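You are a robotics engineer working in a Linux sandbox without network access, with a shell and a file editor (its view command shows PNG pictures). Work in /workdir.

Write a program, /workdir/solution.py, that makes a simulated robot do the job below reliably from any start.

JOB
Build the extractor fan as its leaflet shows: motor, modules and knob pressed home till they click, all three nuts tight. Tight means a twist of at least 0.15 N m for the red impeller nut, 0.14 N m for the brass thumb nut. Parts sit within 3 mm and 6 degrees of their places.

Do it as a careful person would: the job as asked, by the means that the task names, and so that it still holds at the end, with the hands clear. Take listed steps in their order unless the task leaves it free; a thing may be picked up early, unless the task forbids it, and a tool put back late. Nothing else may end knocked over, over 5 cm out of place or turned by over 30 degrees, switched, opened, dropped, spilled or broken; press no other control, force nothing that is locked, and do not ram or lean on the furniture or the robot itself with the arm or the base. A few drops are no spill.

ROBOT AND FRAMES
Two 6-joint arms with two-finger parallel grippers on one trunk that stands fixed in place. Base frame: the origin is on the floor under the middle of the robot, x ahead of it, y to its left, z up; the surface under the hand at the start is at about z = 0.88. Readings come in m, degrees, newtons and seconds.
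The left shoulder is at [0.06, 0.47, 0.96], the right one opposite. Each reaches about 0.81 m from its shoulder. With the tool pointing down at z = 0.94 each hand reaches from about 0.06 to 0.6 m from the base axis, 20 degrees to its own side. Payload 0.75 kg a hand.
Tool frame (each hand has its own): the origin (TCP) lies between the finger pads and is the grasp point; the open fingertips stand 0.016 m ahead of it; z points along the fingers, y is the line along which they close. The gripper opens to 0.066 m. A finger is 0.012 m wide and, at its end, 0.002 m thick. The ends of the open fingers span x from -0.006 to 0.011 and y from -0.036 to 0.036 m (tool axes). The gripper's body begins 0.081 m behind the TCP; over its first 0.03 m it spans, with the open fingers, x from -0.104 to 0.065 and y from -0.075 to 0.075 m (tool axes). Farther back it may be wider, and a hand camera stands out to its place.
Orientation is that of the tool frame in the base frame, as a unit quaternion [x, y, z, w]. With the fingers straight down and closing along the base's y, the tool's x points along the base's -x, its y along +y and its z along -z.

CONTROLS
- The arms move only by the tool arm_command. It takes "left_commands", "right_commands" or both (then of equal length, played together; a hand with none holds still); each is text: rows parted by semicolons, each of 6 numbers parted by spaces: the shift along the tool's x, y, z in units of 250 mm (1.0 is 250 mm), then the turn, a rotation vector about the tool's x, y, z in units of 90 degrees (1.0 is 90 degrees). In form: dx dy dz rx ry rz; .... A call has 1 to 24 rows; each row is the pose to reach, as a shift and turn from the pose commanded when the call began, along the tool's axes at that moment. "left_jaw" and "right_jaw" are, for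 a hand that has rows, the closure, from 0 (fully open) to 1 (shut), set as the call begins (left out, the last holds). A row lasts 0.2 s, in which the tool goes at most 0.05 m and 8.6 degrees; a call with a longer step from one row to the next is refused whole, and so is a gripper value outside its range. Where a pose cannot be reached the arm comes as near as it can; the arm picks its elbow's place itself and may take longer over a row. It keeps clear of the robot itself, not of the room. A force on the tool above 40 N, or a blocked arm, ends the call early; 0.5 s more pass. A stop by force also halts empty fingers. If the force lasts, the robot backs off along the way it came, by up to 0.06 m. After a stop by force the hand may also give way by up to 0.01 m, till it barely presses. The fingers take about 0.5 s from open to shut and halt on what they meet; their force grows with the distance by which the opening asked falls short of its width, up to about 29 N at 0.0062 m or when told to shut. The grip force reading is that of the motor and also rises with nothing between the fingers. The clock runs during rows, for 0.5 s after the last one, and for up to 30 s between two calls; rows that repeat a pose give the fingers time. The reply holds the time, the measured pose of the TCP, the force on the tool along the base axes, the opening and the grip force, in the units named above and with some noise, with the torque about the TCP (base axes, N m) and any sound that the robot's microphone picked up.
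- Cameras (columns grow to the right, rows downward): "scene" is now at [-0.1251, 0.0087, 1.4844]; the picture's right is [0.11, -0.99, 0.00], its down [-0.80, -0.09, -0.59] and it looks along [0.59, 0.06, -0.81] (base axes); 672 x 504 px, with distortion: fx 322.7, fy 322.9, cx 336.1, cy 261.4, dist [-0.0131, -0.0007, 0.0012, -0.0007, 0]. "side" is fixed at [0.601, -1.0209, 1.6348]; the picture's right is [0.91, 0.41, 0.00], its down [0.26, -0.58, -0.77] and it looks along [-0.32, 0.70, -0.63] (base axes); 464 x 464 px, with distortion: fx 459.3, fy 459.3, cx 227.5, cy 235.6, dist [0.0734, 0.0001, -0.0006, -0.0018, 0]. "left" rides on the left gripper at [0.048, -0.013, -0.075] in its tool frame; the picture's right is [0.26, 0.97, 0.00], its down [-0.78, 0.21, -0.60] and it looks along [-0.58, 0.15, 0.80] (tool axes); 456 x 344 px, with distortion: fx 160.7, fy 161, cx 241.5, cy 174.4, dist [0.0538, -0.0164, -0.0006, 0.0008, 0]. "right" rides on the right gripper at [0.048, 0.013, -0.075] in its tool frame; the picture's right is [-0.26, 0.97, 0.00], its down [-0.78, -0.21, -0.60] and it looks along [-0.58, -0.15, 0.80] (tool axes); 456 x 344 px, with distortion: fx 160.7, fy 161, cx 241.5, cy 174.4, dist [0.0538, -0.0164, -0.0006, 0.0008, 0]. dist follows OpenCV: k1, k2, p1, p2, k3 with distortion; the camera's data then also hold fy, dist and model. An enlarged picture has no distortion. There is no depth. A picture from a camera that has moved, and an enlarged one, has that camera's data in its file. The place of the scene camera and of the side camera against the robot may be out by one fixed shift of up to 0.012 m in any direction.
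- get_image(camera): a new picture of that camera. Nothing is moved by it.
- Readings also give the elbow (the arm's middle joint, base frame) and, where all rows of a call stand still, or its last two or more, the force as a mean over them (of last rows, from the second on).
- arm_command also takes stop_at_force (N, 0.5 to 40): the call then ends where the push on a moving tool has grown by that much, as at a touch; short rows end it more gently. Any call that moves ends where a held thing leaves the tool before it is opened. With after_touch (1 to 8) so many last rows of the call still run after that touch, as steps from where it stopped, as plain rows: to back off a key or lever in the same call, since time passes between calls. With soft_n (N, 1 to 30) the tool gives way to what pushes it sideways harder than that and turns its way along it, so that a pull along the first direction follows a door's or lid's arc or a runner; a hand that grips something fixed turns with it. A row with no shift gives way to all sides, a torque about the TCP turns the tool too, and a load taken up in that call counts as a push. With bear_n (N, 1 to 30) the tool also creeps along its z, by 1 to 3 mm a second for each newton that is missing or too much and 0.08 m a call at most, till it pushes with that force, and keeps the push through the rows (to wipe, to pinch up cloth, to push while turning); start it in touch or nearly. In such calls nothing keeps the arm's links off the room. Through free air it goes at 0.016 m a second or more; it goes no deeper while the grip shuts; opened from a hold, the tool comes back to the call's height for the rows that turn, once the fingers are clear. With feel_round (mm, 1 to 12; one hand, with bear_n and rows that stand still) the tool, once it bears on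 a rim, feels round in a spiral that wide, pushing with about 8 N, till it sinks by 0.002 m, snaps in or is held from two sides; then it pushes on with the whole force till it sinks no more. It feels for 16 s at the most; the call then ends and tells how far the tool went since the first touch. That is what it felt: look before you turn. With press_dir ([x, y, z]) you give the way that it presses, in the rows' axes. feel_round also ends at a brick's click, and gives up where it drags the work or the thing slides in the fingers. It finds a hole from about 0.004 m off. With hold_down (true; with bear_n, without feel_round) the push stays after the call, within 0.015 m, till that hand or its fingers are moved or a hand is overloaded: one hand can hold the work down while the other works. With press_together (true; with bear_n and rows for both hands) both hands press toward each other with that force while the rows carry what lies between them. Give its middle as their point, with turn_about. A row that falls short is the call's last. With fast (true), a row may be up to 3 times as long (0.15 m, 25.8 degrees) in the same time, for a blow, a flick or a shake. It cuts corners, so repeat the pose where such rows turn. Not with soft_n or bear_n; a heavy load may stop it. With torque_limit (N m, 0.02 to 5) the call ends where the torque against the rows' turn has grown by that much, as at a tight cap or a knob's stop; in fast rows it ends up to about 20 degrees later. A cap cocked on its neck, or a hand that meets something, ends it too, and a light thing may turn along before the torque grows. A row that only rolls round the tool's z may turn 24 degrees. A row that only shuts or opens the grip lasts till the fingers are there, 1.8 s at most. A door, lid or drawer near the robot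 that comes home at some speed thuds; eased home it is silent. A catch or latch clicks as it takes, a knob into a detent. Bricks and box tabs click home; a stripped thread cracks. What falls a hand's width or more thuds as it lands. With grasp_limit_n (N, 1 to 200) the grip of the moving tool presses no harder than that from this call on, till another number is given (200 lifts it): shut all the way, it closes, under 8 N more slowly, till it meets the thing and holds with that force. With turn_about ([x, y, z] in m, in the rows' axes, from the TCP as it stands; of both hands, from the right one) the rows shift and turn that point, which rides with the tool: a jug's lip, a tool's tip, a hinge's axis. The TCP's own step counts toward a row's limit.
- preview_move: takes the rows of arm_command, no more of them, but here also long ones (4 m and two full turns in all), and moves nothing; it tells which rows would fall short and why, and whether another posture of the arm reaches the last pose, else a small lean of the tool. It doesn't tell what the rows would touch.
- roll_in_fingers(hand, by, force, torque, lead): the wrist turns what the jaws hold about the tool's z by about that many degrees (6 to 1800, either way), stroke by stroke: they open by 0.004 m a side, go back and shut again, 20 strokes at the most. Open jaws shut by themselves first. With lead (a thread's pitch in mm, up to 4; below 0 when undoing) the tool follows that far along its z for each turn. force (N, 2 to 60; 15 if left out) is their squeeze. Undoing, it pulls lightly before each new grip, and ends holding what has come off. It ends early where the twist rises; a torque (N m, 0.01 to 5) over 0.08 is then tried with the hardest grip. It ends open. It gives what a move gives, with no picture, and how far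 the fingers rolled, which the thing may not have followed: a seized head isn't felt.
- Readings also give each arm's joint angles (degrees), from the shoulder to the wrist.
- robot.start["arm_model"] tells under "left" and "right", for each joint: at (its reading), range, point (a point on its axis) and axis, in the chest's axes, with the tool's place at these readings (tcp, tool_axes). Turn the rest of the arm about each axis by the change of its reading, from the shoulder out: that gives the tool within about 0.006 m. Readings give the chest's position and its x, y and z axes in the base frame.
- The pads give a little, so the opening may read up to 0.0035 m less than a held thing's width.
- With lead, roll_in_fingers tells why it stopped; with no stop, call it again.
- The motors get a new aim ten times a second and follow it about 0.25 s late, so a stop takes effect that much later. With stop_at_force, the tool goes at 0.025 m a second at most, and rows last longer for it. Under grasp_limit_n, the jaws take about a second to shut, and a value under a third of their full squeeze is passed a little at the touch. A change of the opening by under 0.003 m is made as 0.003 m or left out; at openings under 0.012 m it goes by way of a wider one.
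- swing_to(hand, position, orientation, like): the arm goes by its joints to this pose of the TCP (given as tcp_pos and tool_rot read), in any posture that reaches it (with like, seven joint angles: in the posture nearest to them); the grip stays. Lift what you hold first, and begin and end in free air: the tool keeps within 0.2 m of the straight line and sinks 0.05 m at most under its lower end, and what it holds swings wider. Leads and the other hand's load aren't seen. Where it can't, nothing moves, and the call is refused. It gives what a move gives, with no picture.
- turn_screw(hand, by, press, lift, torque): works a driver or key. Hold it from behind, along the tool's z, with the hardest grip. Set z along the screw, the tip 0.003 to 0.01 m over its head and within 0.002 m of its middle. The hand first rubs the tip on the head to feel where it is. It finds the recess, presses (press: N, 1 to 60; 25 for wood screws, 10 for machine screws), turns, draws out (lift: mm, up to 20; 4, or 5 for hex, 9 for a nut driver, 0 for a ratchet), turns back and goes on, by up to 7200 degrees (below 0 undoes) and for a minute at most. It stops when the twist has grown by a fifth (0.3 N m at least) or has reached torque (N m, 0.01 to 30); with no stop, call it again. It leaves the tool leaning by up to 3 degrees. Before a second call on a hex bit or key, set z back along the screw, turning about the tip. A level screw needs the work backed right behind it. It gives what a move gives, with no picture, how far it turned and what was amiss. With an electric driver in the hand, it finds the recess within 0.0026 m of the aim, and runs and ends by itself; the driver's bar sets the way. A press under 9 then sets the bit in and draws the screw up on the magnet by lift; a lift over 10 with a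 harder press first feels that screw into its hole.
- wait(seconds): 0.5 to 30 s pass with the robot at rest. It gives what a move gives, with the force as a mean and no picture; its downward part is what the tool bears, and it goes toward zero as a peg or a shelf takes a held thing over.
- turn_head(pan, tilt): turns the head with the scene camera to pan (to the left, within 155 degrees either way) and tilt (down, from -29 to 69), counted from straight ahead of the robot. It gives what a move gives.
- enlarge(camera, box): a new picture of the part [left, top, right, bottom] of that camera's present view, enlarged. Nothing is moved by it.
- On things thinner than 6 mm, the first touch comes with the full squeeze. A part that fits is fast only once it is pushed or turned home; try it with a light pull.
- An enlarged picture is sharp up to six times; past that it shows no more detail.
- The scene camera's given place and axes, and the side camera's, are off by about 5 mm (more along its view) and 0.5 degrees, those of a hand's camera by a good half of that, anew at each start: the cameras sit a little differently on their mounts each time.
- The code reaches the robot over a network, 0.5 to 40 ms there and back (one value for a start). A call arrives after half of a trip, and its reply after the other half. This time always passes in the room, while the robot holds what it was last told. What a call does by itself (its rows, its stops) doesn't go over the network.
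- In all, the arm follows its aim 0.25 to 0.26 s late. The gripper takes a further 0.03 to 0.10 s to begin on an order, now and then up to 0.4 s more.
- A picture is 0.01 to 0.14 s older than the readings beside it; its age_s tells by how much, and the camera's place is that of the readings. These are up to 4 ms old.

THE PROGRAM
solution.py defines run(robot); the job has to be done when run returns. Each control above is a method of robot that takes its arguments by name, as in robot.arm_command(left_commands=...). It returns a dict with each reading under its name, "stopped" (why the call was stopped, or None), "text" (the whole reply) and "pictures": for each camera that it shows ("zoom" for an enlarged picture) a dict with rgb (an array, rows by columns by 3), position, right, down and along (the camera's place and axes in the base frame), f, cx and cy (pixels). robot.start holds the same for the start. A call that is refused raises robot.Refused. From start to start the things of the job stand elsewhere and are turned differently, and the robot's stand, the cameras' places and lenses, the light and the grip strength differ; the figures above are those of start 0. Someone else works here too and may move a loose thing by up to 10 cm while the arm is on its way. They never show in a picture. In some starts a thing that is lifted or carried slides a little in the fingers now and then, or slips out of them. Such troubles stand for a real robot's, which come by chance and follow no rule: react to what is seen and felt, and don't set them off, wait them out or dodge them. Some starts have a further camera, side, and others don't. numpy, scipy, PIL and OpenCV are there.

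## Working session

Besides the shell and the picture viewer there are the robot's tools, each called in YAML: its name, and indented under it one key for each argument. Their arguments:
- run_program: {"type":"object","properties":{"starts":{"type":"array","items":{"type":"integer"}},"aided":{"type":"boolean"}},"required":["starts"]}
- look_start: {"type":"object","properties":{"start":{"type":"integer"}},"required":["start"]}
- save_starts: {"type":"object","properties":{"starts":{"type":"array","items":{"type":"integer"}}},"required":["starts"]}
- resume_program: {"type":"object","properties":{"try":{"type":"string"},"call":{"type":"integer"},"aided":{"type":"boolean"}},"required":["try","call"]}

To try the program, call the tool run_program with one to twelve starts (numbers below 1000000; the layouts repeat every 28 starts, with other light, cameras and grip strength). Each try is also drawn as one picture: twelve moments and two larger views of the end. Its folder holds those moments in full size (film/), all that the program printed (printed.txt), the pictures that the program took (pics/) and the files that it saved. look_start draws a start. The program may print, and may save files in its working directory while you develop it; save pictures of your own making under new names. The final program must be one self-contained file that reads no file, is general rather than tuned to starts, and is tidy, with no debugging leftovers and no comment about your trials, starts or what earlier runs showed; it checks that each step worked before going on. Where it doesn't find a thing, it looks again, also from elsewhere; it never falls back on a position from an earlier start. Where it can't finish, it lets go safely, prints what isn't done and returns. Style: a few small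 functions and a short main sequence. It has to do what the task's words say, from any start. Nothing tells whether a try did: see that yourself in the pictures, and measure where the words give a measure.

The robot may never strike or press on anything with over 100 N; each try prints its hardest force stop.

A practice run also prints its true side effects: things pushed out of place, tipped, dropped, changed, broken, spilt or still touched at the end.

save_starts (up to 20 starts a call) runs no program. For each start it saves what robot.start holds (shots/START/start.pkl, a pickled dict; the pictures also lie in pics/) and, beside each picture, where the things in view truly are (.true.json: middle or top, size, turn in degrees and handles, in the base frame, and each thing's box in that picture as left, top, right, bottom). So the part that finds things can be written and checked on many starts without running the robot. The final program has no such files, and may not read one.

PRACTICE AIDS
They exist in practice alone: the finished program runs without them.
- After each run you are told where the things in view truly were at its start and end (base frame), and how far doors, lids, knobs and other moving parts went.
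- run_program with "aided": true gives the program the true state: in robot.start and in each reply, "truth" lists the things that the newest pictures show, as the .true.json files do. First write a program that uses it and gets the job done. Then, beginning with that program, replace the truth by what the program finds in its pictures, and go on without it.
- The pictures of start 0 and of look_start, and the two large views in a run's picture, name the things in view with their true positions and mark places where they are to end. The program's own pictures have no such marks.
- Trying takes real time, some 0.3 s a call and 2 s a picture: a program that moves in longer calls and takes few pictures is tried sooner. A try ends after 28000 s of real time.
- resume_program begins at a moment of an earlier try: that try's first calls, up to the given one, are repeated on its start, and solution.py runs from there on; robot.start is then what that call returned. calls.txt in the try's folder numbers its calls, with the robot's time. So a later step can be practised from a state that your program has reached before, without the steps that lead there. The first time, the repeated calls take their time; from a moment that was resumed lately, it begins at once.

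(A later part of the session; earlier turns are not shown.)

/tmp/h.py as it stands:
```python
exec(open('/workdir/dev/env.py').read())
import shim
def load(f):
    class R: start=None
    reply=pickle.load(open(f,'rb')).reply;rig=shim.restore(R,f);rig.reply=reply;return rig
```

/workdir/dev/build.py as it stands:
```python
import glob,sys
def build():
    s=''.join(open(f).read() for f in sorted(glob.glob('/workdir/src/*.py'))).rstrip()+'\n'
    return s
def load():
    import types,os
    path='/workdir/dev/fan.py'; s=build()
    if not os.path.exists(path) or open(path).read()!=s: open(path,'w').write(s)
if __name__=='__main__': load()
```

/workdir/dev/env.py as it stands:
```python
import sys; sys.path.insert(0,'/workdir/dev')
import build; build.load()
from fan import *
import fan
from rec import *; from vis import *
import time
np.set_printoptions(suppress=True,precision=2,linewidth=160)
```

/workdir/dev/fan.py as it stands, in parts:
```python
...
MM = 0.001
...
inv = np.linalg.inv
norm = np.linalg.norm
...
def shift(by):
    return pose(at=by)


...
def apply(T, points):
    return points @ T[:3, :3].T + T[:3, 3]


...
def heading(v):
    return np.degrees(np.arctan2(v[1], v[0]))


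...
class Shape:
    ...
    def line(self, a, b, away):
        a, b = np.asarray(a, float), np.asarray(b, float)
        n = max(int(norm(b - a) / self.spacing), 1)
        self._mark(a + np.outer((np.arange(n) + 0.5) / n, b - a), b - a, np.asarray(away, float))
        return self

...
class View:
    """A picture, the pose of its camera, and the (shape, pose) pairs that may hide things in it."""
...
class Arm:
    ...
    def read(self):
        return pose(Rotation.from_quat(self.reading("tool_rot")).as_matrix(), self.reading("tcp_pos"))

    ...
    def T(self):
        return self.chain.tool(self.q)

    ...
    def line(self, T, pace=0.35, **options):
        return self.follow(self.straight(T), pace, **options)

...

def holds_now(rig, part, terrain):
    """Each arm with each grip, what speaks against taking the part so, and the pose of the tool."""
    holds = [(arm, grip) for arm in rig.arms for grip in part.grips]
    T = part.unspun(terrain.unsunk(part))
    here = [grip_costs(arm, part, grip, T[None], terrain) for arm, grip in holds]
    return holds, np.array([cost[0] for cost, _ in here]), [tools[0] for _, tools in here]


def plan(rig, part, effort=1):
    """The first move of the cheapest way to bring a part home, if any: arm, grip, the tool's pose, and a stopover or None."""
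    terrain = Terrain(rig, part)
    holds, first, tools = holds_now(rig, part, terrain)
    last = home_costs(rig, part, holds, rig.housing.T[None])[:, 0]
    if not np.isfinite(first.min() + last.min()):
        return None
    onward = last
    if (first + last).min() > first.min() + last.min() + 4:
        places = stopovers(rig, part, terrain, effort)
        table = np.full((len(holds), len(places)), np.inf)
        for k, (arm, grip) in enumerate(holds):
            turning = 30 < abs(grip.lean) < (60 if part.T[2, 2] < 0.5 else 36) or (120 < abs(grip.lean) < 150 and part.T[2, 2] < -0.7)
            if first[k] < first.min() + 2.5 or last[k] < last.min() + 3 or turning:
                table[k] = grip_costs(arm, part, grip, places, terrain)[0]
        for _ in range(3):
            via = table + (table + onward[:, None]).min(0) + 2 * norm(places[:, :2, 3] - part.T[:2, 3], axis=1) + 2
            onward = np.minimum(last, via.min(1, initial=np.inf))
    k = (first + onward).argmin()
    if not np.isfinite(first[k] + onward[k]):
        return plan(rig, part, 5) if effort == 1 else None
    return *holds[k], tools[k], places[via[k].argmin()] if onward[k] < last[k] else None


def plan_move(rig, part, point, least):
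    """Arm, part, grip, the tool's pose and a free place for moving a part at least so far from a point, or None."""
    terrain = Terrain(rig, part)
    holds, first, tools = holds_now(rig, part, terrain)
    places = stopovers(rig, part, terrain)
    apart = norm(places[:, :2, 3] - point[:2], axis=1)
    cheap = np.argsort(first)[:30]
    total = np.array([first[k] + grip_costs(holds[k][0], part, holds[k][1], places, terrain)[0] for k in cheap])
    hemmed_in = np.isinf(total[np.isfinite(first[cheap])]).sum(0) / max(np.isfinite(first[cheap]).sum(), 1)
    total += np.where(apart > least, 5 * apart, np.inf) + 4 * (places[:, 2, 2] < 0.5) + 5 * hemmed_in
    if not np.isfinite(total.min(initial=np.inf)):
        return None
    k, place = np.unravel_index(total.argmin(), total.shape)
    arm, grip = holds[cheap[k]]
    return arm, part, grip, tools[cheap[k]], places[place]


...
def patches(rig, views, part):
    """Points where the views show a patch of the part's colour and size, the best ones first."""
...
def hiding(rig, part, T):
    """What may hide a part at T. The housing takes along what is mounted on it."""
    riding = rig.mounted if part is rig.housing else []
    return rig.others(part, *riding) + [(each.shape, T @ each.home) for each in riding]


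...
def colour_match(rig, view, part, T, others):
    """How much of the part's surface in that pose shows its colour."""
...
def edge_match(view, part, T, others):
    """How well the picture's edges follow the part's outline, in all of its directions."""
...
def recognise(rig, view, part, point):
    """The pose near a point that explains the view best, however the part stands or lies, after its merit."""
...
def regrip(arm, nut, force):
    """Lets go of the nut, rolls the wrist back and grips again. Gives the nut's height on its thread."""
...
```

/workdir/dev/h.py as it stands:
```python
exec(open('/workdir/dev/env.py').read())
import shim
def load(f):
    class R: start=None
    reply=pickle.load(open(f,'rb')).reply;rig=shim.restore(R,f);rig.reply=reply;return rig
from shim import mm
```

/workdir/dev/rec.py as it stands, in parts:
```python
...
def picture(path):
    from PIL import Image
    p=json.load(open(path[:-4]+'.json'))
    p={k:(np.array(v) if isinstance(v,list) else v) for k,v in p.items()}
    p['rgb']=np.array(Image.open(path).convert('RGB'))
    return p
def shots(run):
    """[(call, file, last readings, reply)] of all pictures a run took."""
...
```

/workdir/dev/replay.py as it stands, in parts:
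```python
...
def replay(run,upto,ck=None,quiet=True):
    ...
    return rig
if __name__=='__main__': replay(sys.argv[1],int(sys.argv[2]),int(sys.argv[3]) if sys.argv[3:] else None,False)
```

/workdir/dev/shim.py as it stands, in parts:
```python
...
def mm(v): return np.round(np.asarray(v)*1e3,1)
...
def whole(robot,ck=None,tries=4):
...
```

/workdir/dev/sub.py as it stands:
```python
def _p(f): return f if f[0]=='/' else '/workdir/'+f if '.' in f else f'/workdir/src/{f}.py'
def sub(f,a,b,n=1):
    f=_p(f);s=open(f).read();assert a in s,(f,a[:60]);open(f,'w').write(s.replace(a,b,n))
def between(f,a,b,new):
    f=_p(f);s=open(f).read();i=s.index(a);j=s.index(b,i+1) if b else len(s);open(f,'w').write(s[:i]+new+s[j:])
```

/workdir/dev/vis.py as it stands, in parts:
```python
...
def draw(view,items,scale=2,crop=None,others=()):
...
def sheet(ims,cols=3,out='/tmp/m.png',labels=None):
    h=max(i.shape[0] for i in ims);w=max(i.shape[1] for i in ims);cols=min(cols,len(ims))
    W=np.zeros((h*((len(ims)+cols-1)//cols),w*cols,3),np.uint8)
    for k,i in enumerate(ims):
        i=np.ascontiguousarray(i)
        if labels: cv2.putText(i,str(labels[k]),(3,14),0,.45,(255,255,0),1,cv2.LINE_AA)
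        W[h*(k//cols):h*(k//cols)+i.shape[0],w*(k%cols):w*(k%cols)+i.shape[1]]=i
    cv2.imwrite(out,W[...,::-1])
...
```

```bash
cd /workdir && cat dev/vis.py | head -40; cat > /tmp/t1.py <<'E'
exec(open('/workdir/dev/replay.py').read().split("if __name__")[0])
rig=replay('054_start90',597,551)
import rec
d=glob.glob('/workdir/runs/054_start90')[0]
pics={n:f for n,f,*_ in rec.shots(d)}
rig.cover.T=None
def V(n):
    v=View(rec.picture(pics[n]),rig.lenses['scene'].camera);v.tint=rig.lenses['scene'].tint;return v
P=fan.patches(rig,[V(n) for n in (594,595,596)],rig.cover);print(shim.mm(P[:6]))
rig.robot=None
pickle.dump((rig,[V(n) for n in (594,595,596,597,598)],P),open('/workdir/data/tilted_cover.pkl','wb'))
for n,p in zip((597,598),P):
    v=V(n)
    t=time.time();m,T=fan.recognise(rig,v,rig.cover,p)
    print(n,shim.mm(p),round(m,2),shim.mm(apply(T,rig.cover.middle)),T[:3,2],heading(T[:3,0]).round(),round(time.time()-t))
E
python /tmp/t1.py 2>&1 | tail -8
```

```text
import cv2, numpy as np
def draw(view,items,scale=2,crop=None,others=()):
    im=cv2.resize(np.clip(view.rgb*1.25,0,255).astype(np.uint8),None,fx=scale,fy=scale,interpolation=cv2.INTER_CUBIC)
    for k,(shape,T) in enumerate(items):
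        p,a=view.outline(shape,T,[i for j,i in enumerate(items) if j!=k]+list(others))
        if not len(p): continue
        uv,n=view.trace(p,a,T)
        for u in uv:
            cv2.circle(im,tuple(((u+.5)*scale*16-8).astype(int)),12,[(255,0,0),(0,255,0),(0,255,255),(255,0,255),(255,255,0)][k%5],-1,cv2.LINE_AA,4)
    if crop is not None:
        x0,y0,x1,y1=[max(int(c*scale),0) for c in crop]; im=im[y0:y1,x0:x1]
    return im
def sheet(ims,cols=3,out='/tmp/m.png',labels=None):
    h=max(i.shape[0] for i in ims);w=max(i.shape[1] for i in ims);cols=min(cols,len(ims))
    W=np.zeros((h*((len(ims)+cols-1)//cols),w*cols,3),np.uint8)
    for k,i in enumerate(ims):
        i=np.ascontiguousarray(i)
        if labels: cv2.putText(i,str(labels[k]),(3,14),0,.45,(255,255,0),1,cv2.LINE_AA)
        W[h*(k//cols):h*(k//cols)+i.shape[0],w*(k%cols):w*(k%cols)+i.shape[1]]=i
    cv2.imwrite(out,W[...,::-1])
def crop(v,p,T,o=(),size=250,k=1.3):
    from fan import apply
    c=v.project(apply(T,p.middle));r=v.scale(apply(T,p.middle))*p.radius*k
    im=draw(v,[(p.shape,T)],3,(*(c-r),*(c+r)),o);return cv2.resize(im,(size,size),interpolation=cv2.INTER_AREA)
                      ~~~~~~~~~~~~~^^^^^^^^^^^^^^^^^^^
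  File "/workdir/dev/shim.py", line 87, in g
    if t is not None: log('#%d %.0f'%(num(rig),rig.reply['clock']),name,t)
                                      ~~~^^^^^
  File "/workdir/dev/shim.py", line 140, in num
    def num(rig): return rig.robot.n+getattr(rig,'base',0)
                         ^^^^^^^^^^^
AttributeError: 'NoneType' object has no attribute 'n'
```

```bash
cd /workdir && cat > /tmp/t2.py <<'E'
exec(open('/workdir/dev/h.py').read())
rig,vs,P=pickle.load(open('/workdir/data/tilted_cover.pkl','rb'))
print(mm(P[:6]));ims=[]
for v,p in zip(vs[3:],P):
    t=time.time();m,T=fan.recognise(rig,v,rig.cover,p)
    print(mm(p),round(m,2),mm(apply(T,rig.cover.middle)),T[:3,2],heading(T[:3,0]).round(),round(time.time()-t))
    o=hiding(rig,rig.cover,T);print(edge_match(v,rig.cover,T,o),colour_match(rig,v,rig.cover,T,o))
    ims.append(draw(v,[(rig.cover.shape,T)],1))
sheet(ims)
E
python /tmp/t2.py 2>&1 | tail -12
```

```text
[[ 344.8  -30.6  917. ]
 [ 488.8  -35.   917. ]
 [ 337.6 -477.7  917. ]
 [ 673.5  366.   917. ]
 [ 325.6  356.2  917. ]
 [ 511.6  355.3  917. ]]
[344.8 -30.6 917. ] 0.55 [406.3 -44.6 948.4] [0.01 0.44 0.9 ] -2.0 14
0.7109629526796986 0.2678390982075739
[488.8 -35.  917. ] 0.2 [386.4 -36.8 966.2] [-0.    0.08  1.  ] -2.0 13
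0.2741980498550405 0.22999095246066653
```

View /tmp/m.png

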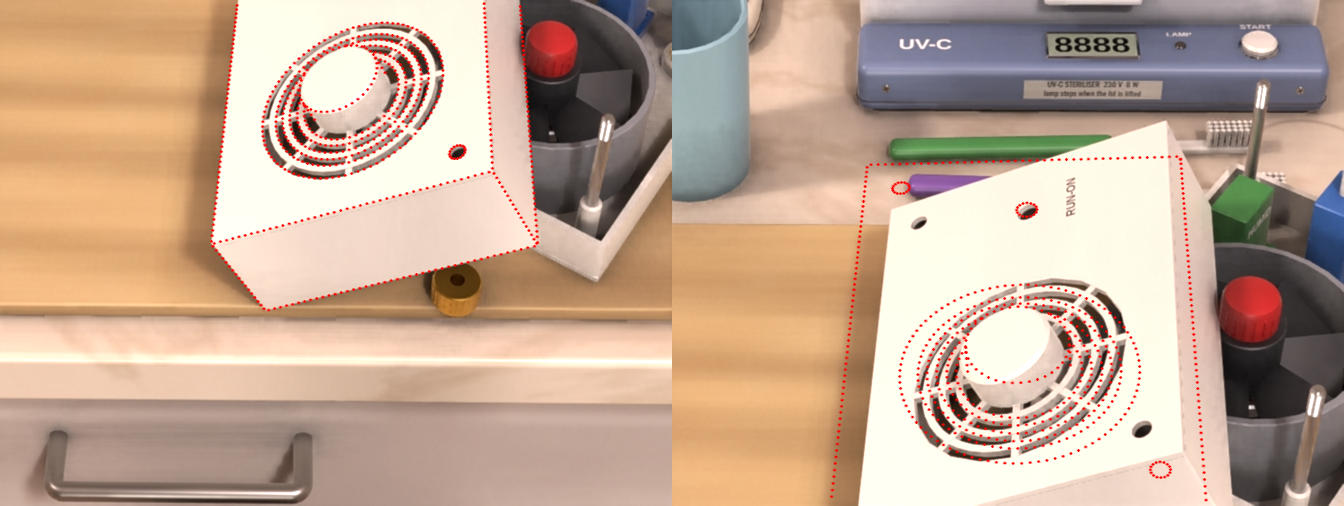

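```bash
cd /workdir && cat > /tmp/e3.py <<'E'
exec(open('/workdir/dev/sub.py').read())
sub('i_plan','''def holds_now(''','''def brink_costs(rig, part, places):
    """What speaks against these places, as a part that is dropped there may go over the counter's edge."""
    inside = (inv(rig.board) @ places @ shift(part.middle))[:, 0, 3] + 0.11
    return 30 * np.maximum(min(part.radius + 0.035, 0.11) - inside, 0)


def holds_now(''')
sub('i_plan','''        for _ in range(3):
            via = table + (table + onward[:, None]).min(0) + 2 * norm(places[:, :2, 3] - part.T[:2, 3], axis=1) + 2
''','''        detour = 2 + 2 * norm(places[:, :2, 3] - part.T[:2, 3], axis=1) + brink_costs(rig, part, places)
        for _ in range(3):
            via = table + (table + onward[:, None]).min(0) + detour
''')
sub('i_plan','''+ 4 * (places[:, 2, 2] < 0.5) + 5 * hemmed_in''','''+ 4 * (places[:, 2, 2] < 0.5) + 5 * hemmed_in + brink_costs(rig, part, places)''')
E
python /tmp/e3.py; cat dev/whole.py; sed -n '150,200p' dev/shim.py; ls runs/054_start90/ck_* runs/054_start84/ck_* | tr '\n' ' '
```

```text
exec(open('/workdir/dev/env.py').read())
import shim
def run(robot): shim.whole(robot)
    tr=robot.get_image(camera='scene')['truth']
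    tr=tr+[t for t in robot.start['truth'] if 'centre' in t and not any(norm(np.subtract(t['centre'],u['centre']))<.004 for u in tr if 'centre' in u)]
    from_truth(rig,tr)
    rig.doubt_housing(2,10);rig.sight_housing([rig.view(rig.housing.corners)])
    for a in rig.arms: calibrate(a);park(a)
    for t in tr:
        for p in rig.parts:
            if p.T is not None and t['name'] in NAMES and norm(p.centre-t['centre'])<1e-3 and t['tilt']>15:
                p.lying=t['tilt']>60;orient(rig,p)
    save(rig);return rig
def note(rig,tag=''):
    r=rig.reply;log('  >',tag,'#%d'%(rig.robot.n+getattr(rig,'base',0)),[l for l in r['text'].splitlines() if not l.startswith(('left_','right_','chest','head','clock','left joints','right joints','stops so far'))])
def truth_of(rig,name):
    r=rig.reply;return ' '.join('%s%s y%d t%d'%(n[:5],mm(t['centre']).astype(int),t['yaw'],t['tilt']) for n in name.split(',') for t in r.get('truth',[]) if NAMES.get(t['name'])==n)
def run_views(run,ck):
    "{call: placed View} for the hand pictures of a run, with the calibration of a checkpoint"
    import rec
    rig=pickle.load(open(glob.glob(f'/workdir/runs/{ck}')[0],'rb'));out={}
    for n,f,last,r,kw in rec.shots(glob.glob(f'/workdir/runs/{run}*')[0]):
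        if kw['camera'] in('left','right'):
            def make(f=f,last=last,kw=kw):
                arm=rig.arms[kw['camera']=='right'];v=View(rec.picture(f),screens=[(finger_shape(last[arm.side+'_finger_gap']),np.eye(4))])
                v.q=arm.chain.joints(v.given@inv(arm.given_mount));return arm.placed(v)
            out[n]=make
    return rig,out

def whole(robot,ck=None,tries=4):
    "the whole job with logs; from a checkpoint if one is given"
    fan.persist.__kwdefaults__["tries"]=tries
    robot=Rec(robot);trace();fan.print=lambda *a:(log('PRINT',*a),0 if 'again' in str(a[0]) else print(*a))
    if ck:
        rig=restore(robot,glob.glob('/workdir/runs/'+ck)[0]);fan.Rig=lambda r:rig;fan.get_ready=lambda rig:None
        b=fan.build_on;fan.build_on=lambda rig,part:part.done or b(rig,part)
    try: fan.run(robot)
    except Exception:
        import traceback;log(traceback.format_exc());print('CRASH',traceback.format_exc()[-150:])
runs/054_start84/ck_0046.pkl runs/054_start84/ck_0098.pkl runs/054_start84/ck_0136.pkl runs/054_start84/ck_0226.pkl runs/054_start84/ck_0363.pkl runs/054_start84/ck_0438.pkl runs/054_start84/ck_0489.pkl runs/054_start84/ck_0542.pkl runs/054_start84/ck_0578.pkl runs/054_start84/ck_0716.pkl runs/054_start90/ck_0046.pkl runs/054_start90/ck_0122.pkl runs/054_start90/ck_0168.pkl runs/054_start90/ck_0219.pkl runs/054_start90/ck_0374.pkl runs/054_start90/ck_0448.pkl runs/054_start90/ck_0498.pkl runs/054_start90/ck_0551.pkl 
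```

```bash
cd /workdir && cat > /tmp/t3.py <<'E'
exec(open('/workdir/dev/replay.py').read().split("if __name__")[0])
rig=replay('054_start90',589,551);rig.robot=None
pickle.dump(rig,open('/workdir/runs/054_start90/ck_0589.pkl','wb'))
print([a.held for a in rig.arms],rig.cover.T)
E
python /tmp/t3.py; cat > solution.py <<'E'
exec(open('/workdir/dev/env.py').read())
import shim
def run(robot):
    b=fan.build_on
    def build_on(rig,part):
        if part.name in('brass nut','knob'): return
        b(rig,part)
    fan.build_on=build_on
    shim.whole(robot,ck='054_start90/ck_0589*')
E
```

```text
Traceback (most recent call last):
  File "/tmp/t3.py", line 2, in <module>
    rig=replay('054_start90',589,551);rig.robot=None
  File "<string>", line 25, in replay
  File "/workdir/dev/fan.py", line 2287, in persist
    return step(rig, *arguments)
  File "/workdir/dev/shim.py", line 82, in g
    try: r=f(*a,**k)
           ~^^^^^^^^
  File "/workdir/dev/fan.py", line 2260, in build_on
    mount(rig, part)
    ~~~~~^^^^^^^^^^^
  File "/workdir/dev/shim.py", line 82, in g
    try: r=f(*a,**k)
           ~^^^^^^^^
  File "/workdir/dev/fan.py", line 2242, in mount
    arm = approach(rig, part, part.grips[:1]) if part.mounted else fetch(rig, part)
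                                                                   ~~~~~^^^^^^^^^^^
  File "/workdir/dev/fan.py", line 2229, in fetch
    pick(arm, part, grip, tool)
    ~~~~^^^^^^^^^^^^^^^^^^^^^^^
  File "/workdir/dev/fan.py", line 1840, in pick
    take_hold(arm, part, grip, tool)
    ~~~~~~~~~^^^^^^^^^^^^^^^^^^^^^^^
  File "/workdir/dev/shim.py", line 82, in g
    try: r=f(*a,**k)
           ~^^^^^^^^
  File "/workdir/dev/fan.py", line 1829, in take_hold
    if not arm.settle(tool @ shift(-back * Z), -6 * MM * tool[:3, 2], 6 if back else 1.6):
           ~~~~~~~~~~^^^^^^^^^^^^^^^^^^^^^^^^^^^^^^^^^^^^^^^^^^^^^^^^^^^^^^^^^^^^^^^^^^^^
  File "/workdir/dev/shim.py", line 132, in settle
    n=s.rig.robot.n;m=mm((s.T-T)[:3,3]);r=st(s,T,*a,**k);log('   settle',mm((s.T-T)[:3,3]),'in',s.rig.robot.n-n);return r
                                          ~~^^^^^^^^^^^^
  File "/workdir/dev/fan.py", line 916, in settle
    self.line(T, 0.15, learn=0.5)
    ~~~~~~~~~^^^^^^^^^^^^^^^^^^^^
  File "/workdir/dev/fan.py", line 886, in line
    return self.follow(self.straight(T), pace, **options)
           ~~~~~~~~~~~^^^^^^^^^^^^^^^^^^^^^^^^^^^^^^^^^^^
  File "/workdir/dev/fan.py", line 864, in follow
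    if not self.command(chunk, **options):
           ~~~~~~~~~~~~^^^^^^^^^^^^^^^^^^
  File "/workdir/dev/fan.py", line 835, in command
    reply = self.rig.call("arm_command", **options)
  File "/workdir/dev/shim.py", line 136, in rc
    r=call(s,name,**k);s.truth=r.get('truth') or getattr(s,'truth',[]);t=[l[:110] for l in r['text'].splitlines() if l.startswith(('heard','stopped')) or 'out of reach' in l]
  File "/workdir/dev/fan.py", line 965, in call
    reply = getattr(self.robot, name)(**options)
  File "<string>", line 13, in call
  File "/workdir/dev/shim.py", line 47, in call
    s.n+=1;n,nm,k,r,t=s.log[s.n];assert nm==name,(s.n,nm,name)
                                        ^^^^^^^^
AssertionError: (563, 'enlarge', 'arm_command')
```

resume_program:
  try: "054_start90"
  call: 589

```text
start 90: the program crashed; ended at 767 s after 0 calls; force stops 0; side effects: none; picture: runs/055_start90/film.png
truly, at the start (base frame, m): fan housing middle [0.432, -0.03, 0.934], turned -90.0 degrees; grey duct ring middle [0.477, -0.205, 0.913], turned -90.0 degrees; black impeller middle [0.484, -0.334, 0.903], turned -90.0 degrees; fan cover middle [0.444, 0.297, 0.922], turned -110.0 degrees; fan motor middle [0.318, -0.177, 0.911], turned 131.0 degrees; red impeller nut middle [0.373, -0.255, 0.897], turned 24.0 degrees; blue timer module middle [0.487, 0.105, 0.931], turned -90.0 degrees; green humidity module middle [0.438, 0.129, 0.898], turned 57.0 degrees; yellow capacitor middle [0.532, 0.068, 0.899], turned 11.0 degrees; brass thumb nut middle [0.393, -0.325, 0.895], turned 99.0 degrees; brass thumb nut middle [0.328, -0.087, 0.895], turned 162.0 degrees; blue timer knob middle [0.312, -0.313, 0.887], turned -21.0 degrees; fan parts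 board middle [0.432, -0.04, 0.884], turned -90.0 degrees; toothbrush middle [0.571, -0.085, 0.888], turned -92.0 degrees; tooth mug middle [0.594, 0.115, 0.928], turned 0.0 degrees; toothbrush middle [0.604, -0.075, 0.888], turned -88.0 degrees
truly, at the end (base frame, m): fan housing middle [0.447, -0.149, 0.934], turned -34.0 degrees; grey duct ring middle [0.424, -0.133, 0.917], turned 29.0 degrees; black impeller middle [0.425, -0.133, 0.931], turned -48.0 degrees; fan cover middle [0.407, -0.048, 0.948], turned -3.0 degrees; fan motor middle [0.425, -0.134, 0.924], turned 156.0 degrees; red impeller nut middle [0.425, -0.134, 0.953], turned 22.0 degrees; blue timer module middle [0.496, -0.184, 0.936], turned -34.0 degrees; green humidity module middle [0.509, -0.143, 0.915], turned -34.0 degrees; yellow capacitor middle [0.471, -0.218, 0.914], turned -170.0 degrees; brass thumb nut middle [0.393, -0.325, 0.895], turned 99.0 degrees; brass thumb nut middle [0.328, -0.087, 0.895], turned 162.0 degrees; blue timer knob middle [0.312, -0.313, 0.887], turned -21.0 degrees; fan leaflet middle [0.417, -0.67, 1.013], turned -90.0 degrees
truly, parts that move: electric toothbrush button slides from 0 (shut) to 3 (open) mm: -0 at the start, -0 to -0 on the way, -0 at the end; ultraviolet steriliser start button slides from 0 (shut) to 3 (open) mm: -0 at the start, -0 to -0 on the way, -0 at the end; ultrasonic cleaner start button slides from 0 (shut) to 3 (open) mm: -0 at the start, -0 to -0 on the way, -0 at the end; counter top left drawer slides from 0 (shut) to 391 (open) mm: 0 at the start, 0 to 0 on the way, 0 at the end; sensor soap dispenser power button slides from 0 (shut) to 3 (open) mm: -0 at the start, -0 to -0 on the way, -0 at the end
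Traceback (most recent call last):
  File "solution.py", line 9, in run
    shim.whole(robot,ck='054_start90/ck_0589*')
    ~~~~~~~~~~^^^^^^^^^^^^^^^^^^^^^^^^^^^^^^^^^
  File "/workdir/dev/shim.py", line 181, in whole
    rig=restore(robot,glob.glob('/workdir/runs/'+ck)[0]);fan.Rig=lambda r:rig;fan.get_ready=lambda rig:None
                      ~~~~~~~~~~~~~~~~~~~~~~~~~~~~~~^^^
IndexError: list index out of range
```

```bash
cd /workdir && sed -i '1a fan.brink_costs=lambda *a:0' /tmp/t3.py && python /tmp/t3.py && ls runs/054_start90/ck_0589.pkl
```

```text
the right arm was stopped on its way; trying again
[None, None] None
runs/054_start90/ck_0589.pkl
```

resume_program:
  try: "054_start90"
  call: 589

```text
start 90: the program ran to its end; ended at 834 s after 40 calls; force stops 0; side effects: none; picture: runs/056_start90/film.png
truly, at the start (base frame, m): fan housing middle [0.432, -0.03, 0.934], turned -90.0 degrees; grey duct ring middle [0.477, -0.205, 0.913], turned -90.0 degrees; black impeller middle [0.484, -0.334, 0.903], turned -90.0 degrees; fan cover middle [0.444, 0.297, 0.922], turned -110.0 degrees; fan motor middle [0.318, -0.177, 0.911], turned 131.0 degrees; red impeller nut middle [0.373, -0.255, 0.897], turned 24.0 degrees; blue timer module middle [0.487, 0.105, 0.931], turned -90.0 degrees; green humidity module middle [0.438, 0.129, 0.898], turned 57.0 degrees; yellow capacitor middle [0.532, 0.068, 0.899], turned 11.0 degrees; brass thumb nut middle [0.393, -0.325, 0.895], turned 99.0 degrees; brass thumb nut middle [0.328, -0.087, 0.895], turned 162.0 degrees; blue timer knob middle [0.312, -0.313, 0.887], turned -21.0 degrees; fan parts board middle [0.432, -0.04, 0.884], turned -90.0 degrees; toothbrush middle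 [0.571, -0.085, 0.888], turned -92.0 degrees; tooth mug middle [0.594, 0.115, 0.928], turned 0.0 degrees; toothbrush middle [0.604, -0.075, 0.888], turned -88.0 degrees
truly, at the end (base frame, m): fan housing middle [0.447, -0.149, 0.934], turned -34.0 degrees; grey duct ring middle [0.425, -0.133, 0.917], turned 29.0 degrees; black impeller middle [0.425, -0.133, 0.931], turned -48.0 degrees; fan cover middle [0.448, -0.15, 0.948], turned -34.0 degrees; red impeller nut middle [0.425, -0.134, 0.953], turned 22.0 degrees; blue timer module middle [0.496, -0.184, 0.936], turned -34.0 degrees; green humidity module middle [0.509, -0.143, 0.915], turned -34.0 degrees; yellow capacitor middle [0.471, -0.217, 0.914], turned -170.0 degrees; brass thumb nut middle [0.393, -0.325, 0.895], turned 99.0 degrees; brass thumb nut middle [0.328, -0.087, 0.895], turned 162.0 degrees; blue timer knob middle [0.312, -0.313, 0.887], turned -21.0 degrees; fan parts board middle [0.432, -0.04, 0.884], turned -90.0 degrees; toothbrush middle [0.571, -0.085, 0.888], turned -92.0 degrees; dental retainer middle [0.589, -0.25, 0.885], turned 0.0 degrees; toothbrush middle [0.604, -0.075, 0.888], turned -88.0 degrees; ultraviolet steriliser start button middle [0.653, -0.17, 0.912], slid to -0.0 (shut 0.0, open 0.003)
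truly, parts that move: ultraviolet steriliser start button slides from 0 (shut) to 3 (open) mm: -0 at the start, -0 to -0 on the way, -0 at the end
CRASH ^^^^^^^^^^^^^^^^^^^^^^^^^^^^^^^^^^^^^^^^^^^^^^^^^^^^^^^^^^
_pickle.PicklingError: Can't pickle <class 'fan.Rig'>: it's not the same object as fan.Rig
```

```bash
cd /workdir && python - <<'E'
exec(open('/workdir/dev/sub.py').read())
sub('dev/shim.py',"fan.Rig=lambda r:rig;","fan.Rig=lambda r:(setattr(fan,'Rig',Rig),rig)[1];")
E
cat > solution.py <<'E'
exec(open('/workdir/dev/env.py').read())
import shim
def run(robot):
    h=fan.hover;offs=[3*MM*X,-3*MM*Y]
    def hover(arm):
        T=h(arm)
        if offs:
            T=shift(offs.pop(0))@T;arm.line(shift((arm.held.depth+5*MM)*Z)@T)
        return T
    fan.hover=hover
    shim.whole(robot,ck='054_start84/ck_0716*')
E
```

```text
(no output)
```

resume_program:
  try: "054_start84"
  call: 716

```text
start 84: the program ran to its end; ended at 1156 s after 169 calls; force stops 0; side effects: none; picture: runs/057_start84/film.png
truly, at the start (base frame, m): fan housing middle [0.332, 0.02, 0.934], turned -90.0 degrees; grey duct ring middle [0.377, -0.155, 0.913], turned -90.0 degrees; black impeller middle [0.384, -0.284, 0.903], turned -90.0 degrees; fan cover middle [0.388, 0.356, 0.922], turned -144.0 degrees; fan motor middle [0.27, -0.125, 0.92], turned -90.0 degrees; red impeller nut middle [0.227, -0.271, 0.897], turned 6.0 degrees; blue timer module middle [0.387, 0.155, 0.931], turned -90.0 degrees; green humidity module middle [0.223, 0.236, 0.898], turned 152.0 degrees; yellow capacitor middle [0.425, 0.004, 0.899], turned 10.0 degrees; brass thumb nut middle [0.268, -0.197, 0.895], turned -107.0 degrees; brass thumb nut middle [0.224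, -0.036, 0.895], turned 62.0 degrees; blue timer knob middle [0.303, -0.245, 0.896], turned -35.0 degrees; fan parts board middle [0.332, 0.01, 0.884], turned -90.0 degrees; tooth mug middle [0.494, 0.165, 0.928], turned 0.0 degrees; toothbrush middle [0.471, -0.035, 0.888], turned -92.0 degrees; toothbrush middle [0.504, -0.025, 0.888], turned -88.0 degrees
truly, at the end (base frame, m): fan housing middle [0.327, -0.061, 0.934], turned -50.0 degrees; grey duct ring middle [0.31, -0.04, 0.917], turned 13.0 degrees; black impeller middle [0.31, -0.04, 0.931], turned -113.0 degrees; fan cover middle [0.326, -0.061, 0.948], turned -50.0 degrees; fan motor middle [0.31, -0.041, 0.924], turned -22.0 degrees; red impeller nut middle [0.31, -0.041, 0.953], turned 14.0 degrees; blue timer module middle [0.364, -0.109, 0.935], turned 131.0 degrees; green humidity module middle [0.388, -0.071, 0.915], turned -50.0 degrees; yellow capacitor middle [0.332, -0.133, 0.914], turned -154.0 degrees; brass thumb nut middle [0.241, -0.036, 0.974], turned -101.0 degrees; brass thumb nut middle [0.414, -0.086, 0.974], turned 134.0 degrees; blue timer knob middle [0.364, -0.109, 0.977], turned -42.0 degrees; fan leaflet middle [0.334, -0.605, 1.013], turned -90.0 degrees; spectacles middle [0.479, -0.345, 0.901], turned -90.0 degrees
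truly, parts that move: electric toothbrush button slides from 0 (shut) to 3 (open) mm: -0 at the start, -0 to -0 on the way, -0 at the end; ultraviolet steriliser start button slides from 0 (shut) to 3 (open) mm: -0 at the start, -0 to -0 on the way, -0 at the end; ultrasonic cleaner start button slides from 0 (shut) to 3 (open) mm: -0 at the start, -0 to -0 on the way, -0 at the end; counter top left drawer slides from 0 (shut) to 391 (open) mm: 0 at the start, 0 to 0 on the way, 0 at the end; sensor soap dispenser power button slides from 0 (shut) to 3 (open) mm: -0 at the start, -0 to -0 on the way, -0 at the end
The fan is built.
```

```bash
cd /workdir && grep -vE "^   (housing|rec)" runs/057_start84/log.txt | cut -c1-150 | sed -n '12,60p'
```

```text
   settle [0.8 0.  1.9] in 1
#741 954 look_at r brass nut 0.64 c0.75 n=140 at [ 267.3 -197.3  896.9] up [-0.02  0.    1.  ]
   settle [0.1 0.8 0.3] in 1
#743 958 take_hold gap 20.2
#746 960 look_in_hand 0.83 n=86 gap 20.2 [-0.4  0.2 -0.9] mm [0.1 0.2 0. ] deg
#748 962 look_in_hand 0.78 n=86 gap 20.2 [-0.3  0.2 -1.1] mm [0.3 0.2 0. ] deg
#749 962 place_seen 0.64 [ 2.2 -2.  31.3] mm [-0.5 -0.6  0. ] deg
   settle [ 0.2 -0.8  0.4] in 1
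#751 964 look_in_hand 0.75 n=86 gap 20.2 [-0.3  0.2 -1.2] mm [0.4 0.2 0. ] deg
#752 964 place_seen 0.65 [ 0.9 -0.1 24.4] mm [-0.2 -0.4 -0. ] deg
   settle [ 0.2 -0.2 -2.4] in 1
#759 976 height_above [-1.4  0.2  6.6]
#769 988 regrip h 6.0 sc 0.73 gap 20.7 clicks 4 
#779 1004 regrip h 5.3 sc 0.69 gap 20.7 clicks 4 
#791 1020 regrip h 4.7 sc 0.67 gap 20.7 clicks 4 
#799 1033 regrip h 3.6 sc 0.67 gap 20.7 clicks 4 
#808 1047 regrip h 2.9 sc 0.66 gap 20.7 clicks 4 
#816 1060 regrip h 1.8 sc 0.69 gap 20.4 clicks 4 
#825 1078 regrip h 1.1 sc 0.68 gap 20.4 clicks 4 
#828   > ['stopped in row 9 (right hand): the torque grew by the amount asked; the commanded pose is now the measured one']
#843 1105 regrip h 0.2 sc 0.69 gap 20.2 clicks 4 
#849 1113 tighten True [0.33 0.32 0.21 0.26]
#855 1118 build_on DONE brass nut real 360 cpu 10
#859 1126 look_from_above right at [ 303 -245  899] q [ 43.  -3. 109.   1.  74.  30.]
#860 1126 inspect knob [ 302 -245  896] up [0.   0.01 1.  ] v1.7 m0 [0.59 0.58]
#860 1126 plan knob: right lean 0 h 9 q [ 43.   3. 116.  -1.  61.  -4.] stop False
#860 1126 plan knob: right lean 0 h 9 q [ 43.   3. 116.  -1.  61.  -4.] stop False
#862 1129 look_at r knob 0.72 c0.44 n=106 at [ 302.5 -245.5  895.9] up [-0.    0.02  1.  ]
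   settle [-0.8  0.7  0.1] in 1
#864 1131 look_at r knob 0.72 c0.51 n=106 at [ 302.4 -245.   895.7] up [ 0. -0.  1.]
   settle [ 0.2  0.2 -0.3] in 3
#868 1137 take_hold gap 16.8
#871 1139 look_in_hand 0.78 n=58 gap 16.8 [-0.3  0.   0.6] mm [-0.2  0.2  0. ] deg
#873 1141 look_in_hand 0.82 n=58 gap 16.8 [-0.3  0.   0.6] mm [-0.2  0.3  0. ] deg
#874 1141 place_seen 0.70 [ 3.4  0.9 29. ] mm [-0.2 -0.6  0. ] deg
   settle [ 1.4 -0.7 -1.4] in 1
#876 1143 look_in_hand 0.77 n=58 gap 16.8 [-0.3  0.   0.6] mm [-0.2  0.3  0. ] deg
#877 1143 place_seen 0.72 [ 1.5  0.5 19.6] mm [-0.4 -0.1  0. ] deg
   settle [ 0.2 -1.  -0.5] in 1
#881   > ['heard: snap']
#881 1149 press 5 ((11, 16, 20),) at [ 367.2 -107.3  987.8] F [-2. -1. 16.] clicks 5
#881 1149 enter 
#881 1149 press 5 () at [ 367.2 -107.3  987.8] F [-2. -1. 16.] clicks 5
#884 1153 insert clicks 5
#884 1153 build_on DONE knob real 406 cpu 13
PRINT The fan is built.
```

```bash
cd /workdir && cat > solution.py <<'E'
exec(open('/workdir/dev/env.py').read())
import shim
def run(robot):
    h=fan.hover;offs=[6*MM*X,-5*MM*Y,-4*MM*X]
    def hover(arm):
        T=h(arm)
        if offs:
            T=shift(offs.pop(0))@T;arm.line(shift((arm.held.depth+5*MM)*Z)@T)
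        return T
    fan.hover=hover
    def screw(arm,nut): fan.regrip(arm,nut,20);raise KeyError
    fan.screw=screw
    shim.whole(robot,ck='054_start84/ck_0716*')
E
```

```text
(no output)
```

resume_program:
  try: "054_start84"
  call: 716

```text
start 84: the program ran to its end; ended at 1073 s after 105 calls; force stops 0; side effects: xf nut0 is still touched; picture: runs/058_start84/film.png
truly, at the start (base frame, m): fan housing middle [0.332, 0.02, 0.934], turned -90.0 degrees; grey duct ring middle [0.377, -0.155, 0.913], turned -90.0 degrees; black impeller middle [0.384, -0.284, 0.903], turned -90.0 degrees; fan cover middle [0.388, 0.356, 0.922], turned -144.0 degrees; fan motor middle [0.27, -0.125, 0.92], turned -90.0 degrees; red impeller nut middle [0.227, -0.271, 0.897], turned 6.0 degrees; blue timer module middle [0.387, 0.155, 0.931], turned -90.0 degrees; green humidity module middle [0.223, 0.236, 0.898], turned 152.0 degrees; yellow capacitor middle [0.425, 0.004, 0.899], turned 10.0 degrees; brass thumb nut middle [0.268, -0.197, 0.895], turned -107.0 degrees; brass thumb nut middle [0.224, -0.036, 0.895], turned 62.0 degrees; blue timer knob middle [0.303, -0.245, 0.896], turned -35.0 degrees; fan parts board middle [0.332, 0.01, 0.884], turned -90.0 degrees; tooth mug middle [0.494, 0.165, 0.928], turned 0.0 degrees; toothbrush middle [0.471, -0.035, 0.888], turned -92.0 degrees; toothbrush middle [0.504, -0.025, 0.888], turned -88.0 degrees
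truly, at the end (base frame, m): fan housing middle [0.329, -0.061, 0.934], turned -51.0 degrees; grey duct ring middle [0.313, -0.04, 0.917], turned 11.0 degrees; black impeller middle [0.312, -0.039, 0.931], turned -115.0 degrees; fan cover middle [0.328, -0.061, 0.948], turned -51.0 degrees; fan motor middle [0.312, -0.04, 0.924], turned -23.0 degrees; blue timer module middle [0.365, -0.109, 0.936], turned 129.0 degrees; yellow capacitor middle [0.332, -0.133, 0.914], turned -155.0 degrees; brass thumb nut middle [0.243, -0.034, 0.98], turned 144.0 degrees; brass thumb nut middle [0.415, -0.089, 0.974], turned 133.0 degrees; blue timer knob middle [0.303, -0.245, 0.896], turned -35.0 degrees; fan parts board middle [0.332, 0.01, 0.884], turned -90.0 degrees; toothbrush middle [0.471, -0.035, 0.888], turned -92.0 degrees; toothbrush middle [0.504, -0.025, 0.888], turned -88.0 degrees; tooth mug middle [0.494, 0.165, 0.928], turned 0.0 degrees; ultraviolet steriliser middle [0.599, -0.035, 0.902], turned -90.0 degrees; counter top left drawer middle [0.432, 0.095, 0.711], slid to 0.0 (shut 0.0, open 0.391)
truly, parts that move: ultraviolet steriliser start button slides from 0 (shut) to 3 (open) mm: -0 at the start, -0 to -0 on the way, -0 at the end; steriliser lid turns from 0 (shut) to 100 (open) degrees: -0 at the start, -0 to -0 on the way, -0 at the end; washing machine start button slides from 0 (shut) to 3 (open) mm: -0 at the start, -0 to -0 on the way, -0 at the end; ultrasonic cleaner start button slides from 0 (shut) to 3 (open) mm: -0 at the start, -0 to -0 on the way, -0 at the end; counter top left drawer slides from 0 (shut) to 391 (open) mm: 0 at the start, 0 to 0 on the way, 0 at the end
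CRASH ine 11, in screw
    def screw(arm,nut): fan.regrip(arm,nut,20);raise KeyError
                                               ^^^^^^^^^^^^^^
KeyError
```

```bash
cd /workdir && grep -vE "^   (housing|rec)" runs/058_start84/log.txt | cut -c1-150 | sed -n '16,62p'
```

```text
#746 960 look_in_hand 0.80 n=88 gap 20.4 [-1.   0.2 -1.1] mm [-0.   0.2  0. ] deg
#748 962 look_in_hand 0.73 n=88 gap 20.4 [-1.   0.2 -1.3] mm [0.1 0.3 0. ] deg
#749 962 place_seen 0.64 [ 1.8 -2.2 31.5] mm [-0.6 -0.7 -0. ] deg
   settle [-0.8 -0.7 -1.4] in 1
#751 964 look_in_hand 0.74 n=87 gap 20.4 [-1.   0.1 -1.3] mm [0.1 0.3 0. ] deg
#752 964 place_seen 0.65 [ 0.4 -0.9 22.4] mm [-0.2 -0.5  0. ] deg
   settle [-0.6  0.5 -0.4] in 1
#759 976 height_above [ 4.   0.5 11.6]
#760 976 look_in_hand 0.77 n=92 gap 21.0 [-1.6  0.  -0.6] mm [-0.3  6.   0. ] deg
#761 976 place_seen 0.56 [ 5.   7.2 12.4] mm [ 0.3  6.2 -0. ] deg
#761 976 height_above [ 8.7  0.6 12.4]
#766 988 look_in_hand 0.76 n=87 gap 20.4 [-1.6  0.1 -0.6] mm [-0.3  6.   0. ] deg
#767 988 place_seen 0.62 [ 3.7  4.7 28.9] mm [-4.2 -2.6  0. ] deg
   settle [-0.4  0.5  1.6] in 1
#769 991 look_in_hand 0.73 n=87 gap 20.4 [-1.6  0.1 -0.6] mm [-0.2  6.   0. ] deg
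#770 991 place_seen 0.65 [-1.2  0.5 25.7] mm [ 0.1  0.6 -0. ] deg
   settle [-0.1  0.1 -1.6] in 3
#779 1008 height_above [-3.4  1.9 11.1]
#780 1008 look_in_hand 0.83 n=94 gap 21.0 [-1.2  0.1  1.3] mm [-0.2  0.6  0. ] deg
#781 1008 place_seen 0.57 [ 0.1 -5.7 12.8] mm [ 1.3 -4.2  0. ] deg
#781 1008 height_above [-4.4 -3.7 12.7]
#786 1020 look_in_hand 0.74 n=87 gap 20.4 [-1.2  0.1  1.3] mm [-0.2  0.6  0. ] deg
#787 1020 place_seen 0.65 [ 4.9 -4.3 28.7] mm [ 4.9  3.  -0. ] deg
   settle [ 0.9 -1.   1.5] in 1
#789 1023 look_in_hand 0.74 n=87 gap 20.4 [-1.2  0.1  1.3] mm [-0.1  0.5  0. ] deg
#790 1023 place_seen 0.64 [ 1.2  0.5 25.2] mm [ 0.3 -0.1  0. ] deg
   settle [ 0.5 -0.4  0.3] in 1
#797 1037 height_above [ 2.4  1.8 10.8]
#798 1037 look_in_hand 0.81 n=104 gap 21.0 [-1.4  0.1  3.2] mm [-0.3  0.8  0. ] deg
#799 1037 place_seen 0.57 [-2.9 -0.8 13. ] mm [ 1.   1.4 -0. ] deg
#799 1037 height_above [-2.5  1.8 13. ]
#804 1050 look_in_hand 0.75 n=94 gap 20.4 [-1.5  0.1  3.3] mm [-0.3  0.8  0. ] deg
#805 1050 place_seen 0.65 [-3.  -4.2 25. ] mm [-0.3 -0.3  0. ] deg
   settle [-2.   0.5 -1.3] in 1
#807 1051 look_in_hand 0.73 n=94 gap 20.4 [-1.5  0.1  3.3] mm [-0.3  0.8  0. ] deg
#808 1051 place_seen 0.65 [-1.9 -1.2 22.7] mm [-0.2  0.  -0. ] deg
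   settle [-0.2  0.6  0.2] in 1
#814 1064 height_above [1.  0.4 6.5]
#821 1072 regrip h 6.2 sc 0.69 gap 20.7 clicks 4 
Traceback (most recent call last):
  File "/workdir/dev/shim.py", line 183, in whole
    try: fan.run(robot)
         ~~~~~~~^^^^^^^
  File "/workdir/dev/fan.py", line 2306, in run
    persist(rig, build_on, part)
    ~~~~~~~^^^^^^^^^^^^^^^^^^^^^
  File "/workdir/dev/fan.py", line 2287, in persist
```

```bash
cd /workdir && cp dev/whole.py solution.py && rm -rf data/src_059 && cp -r src data/src_059 && df -h /workdir | tail -1; du -sh runs
```

```text
/dev/vda        252G  8.8G   73G  11% /
6.9G	runs
```

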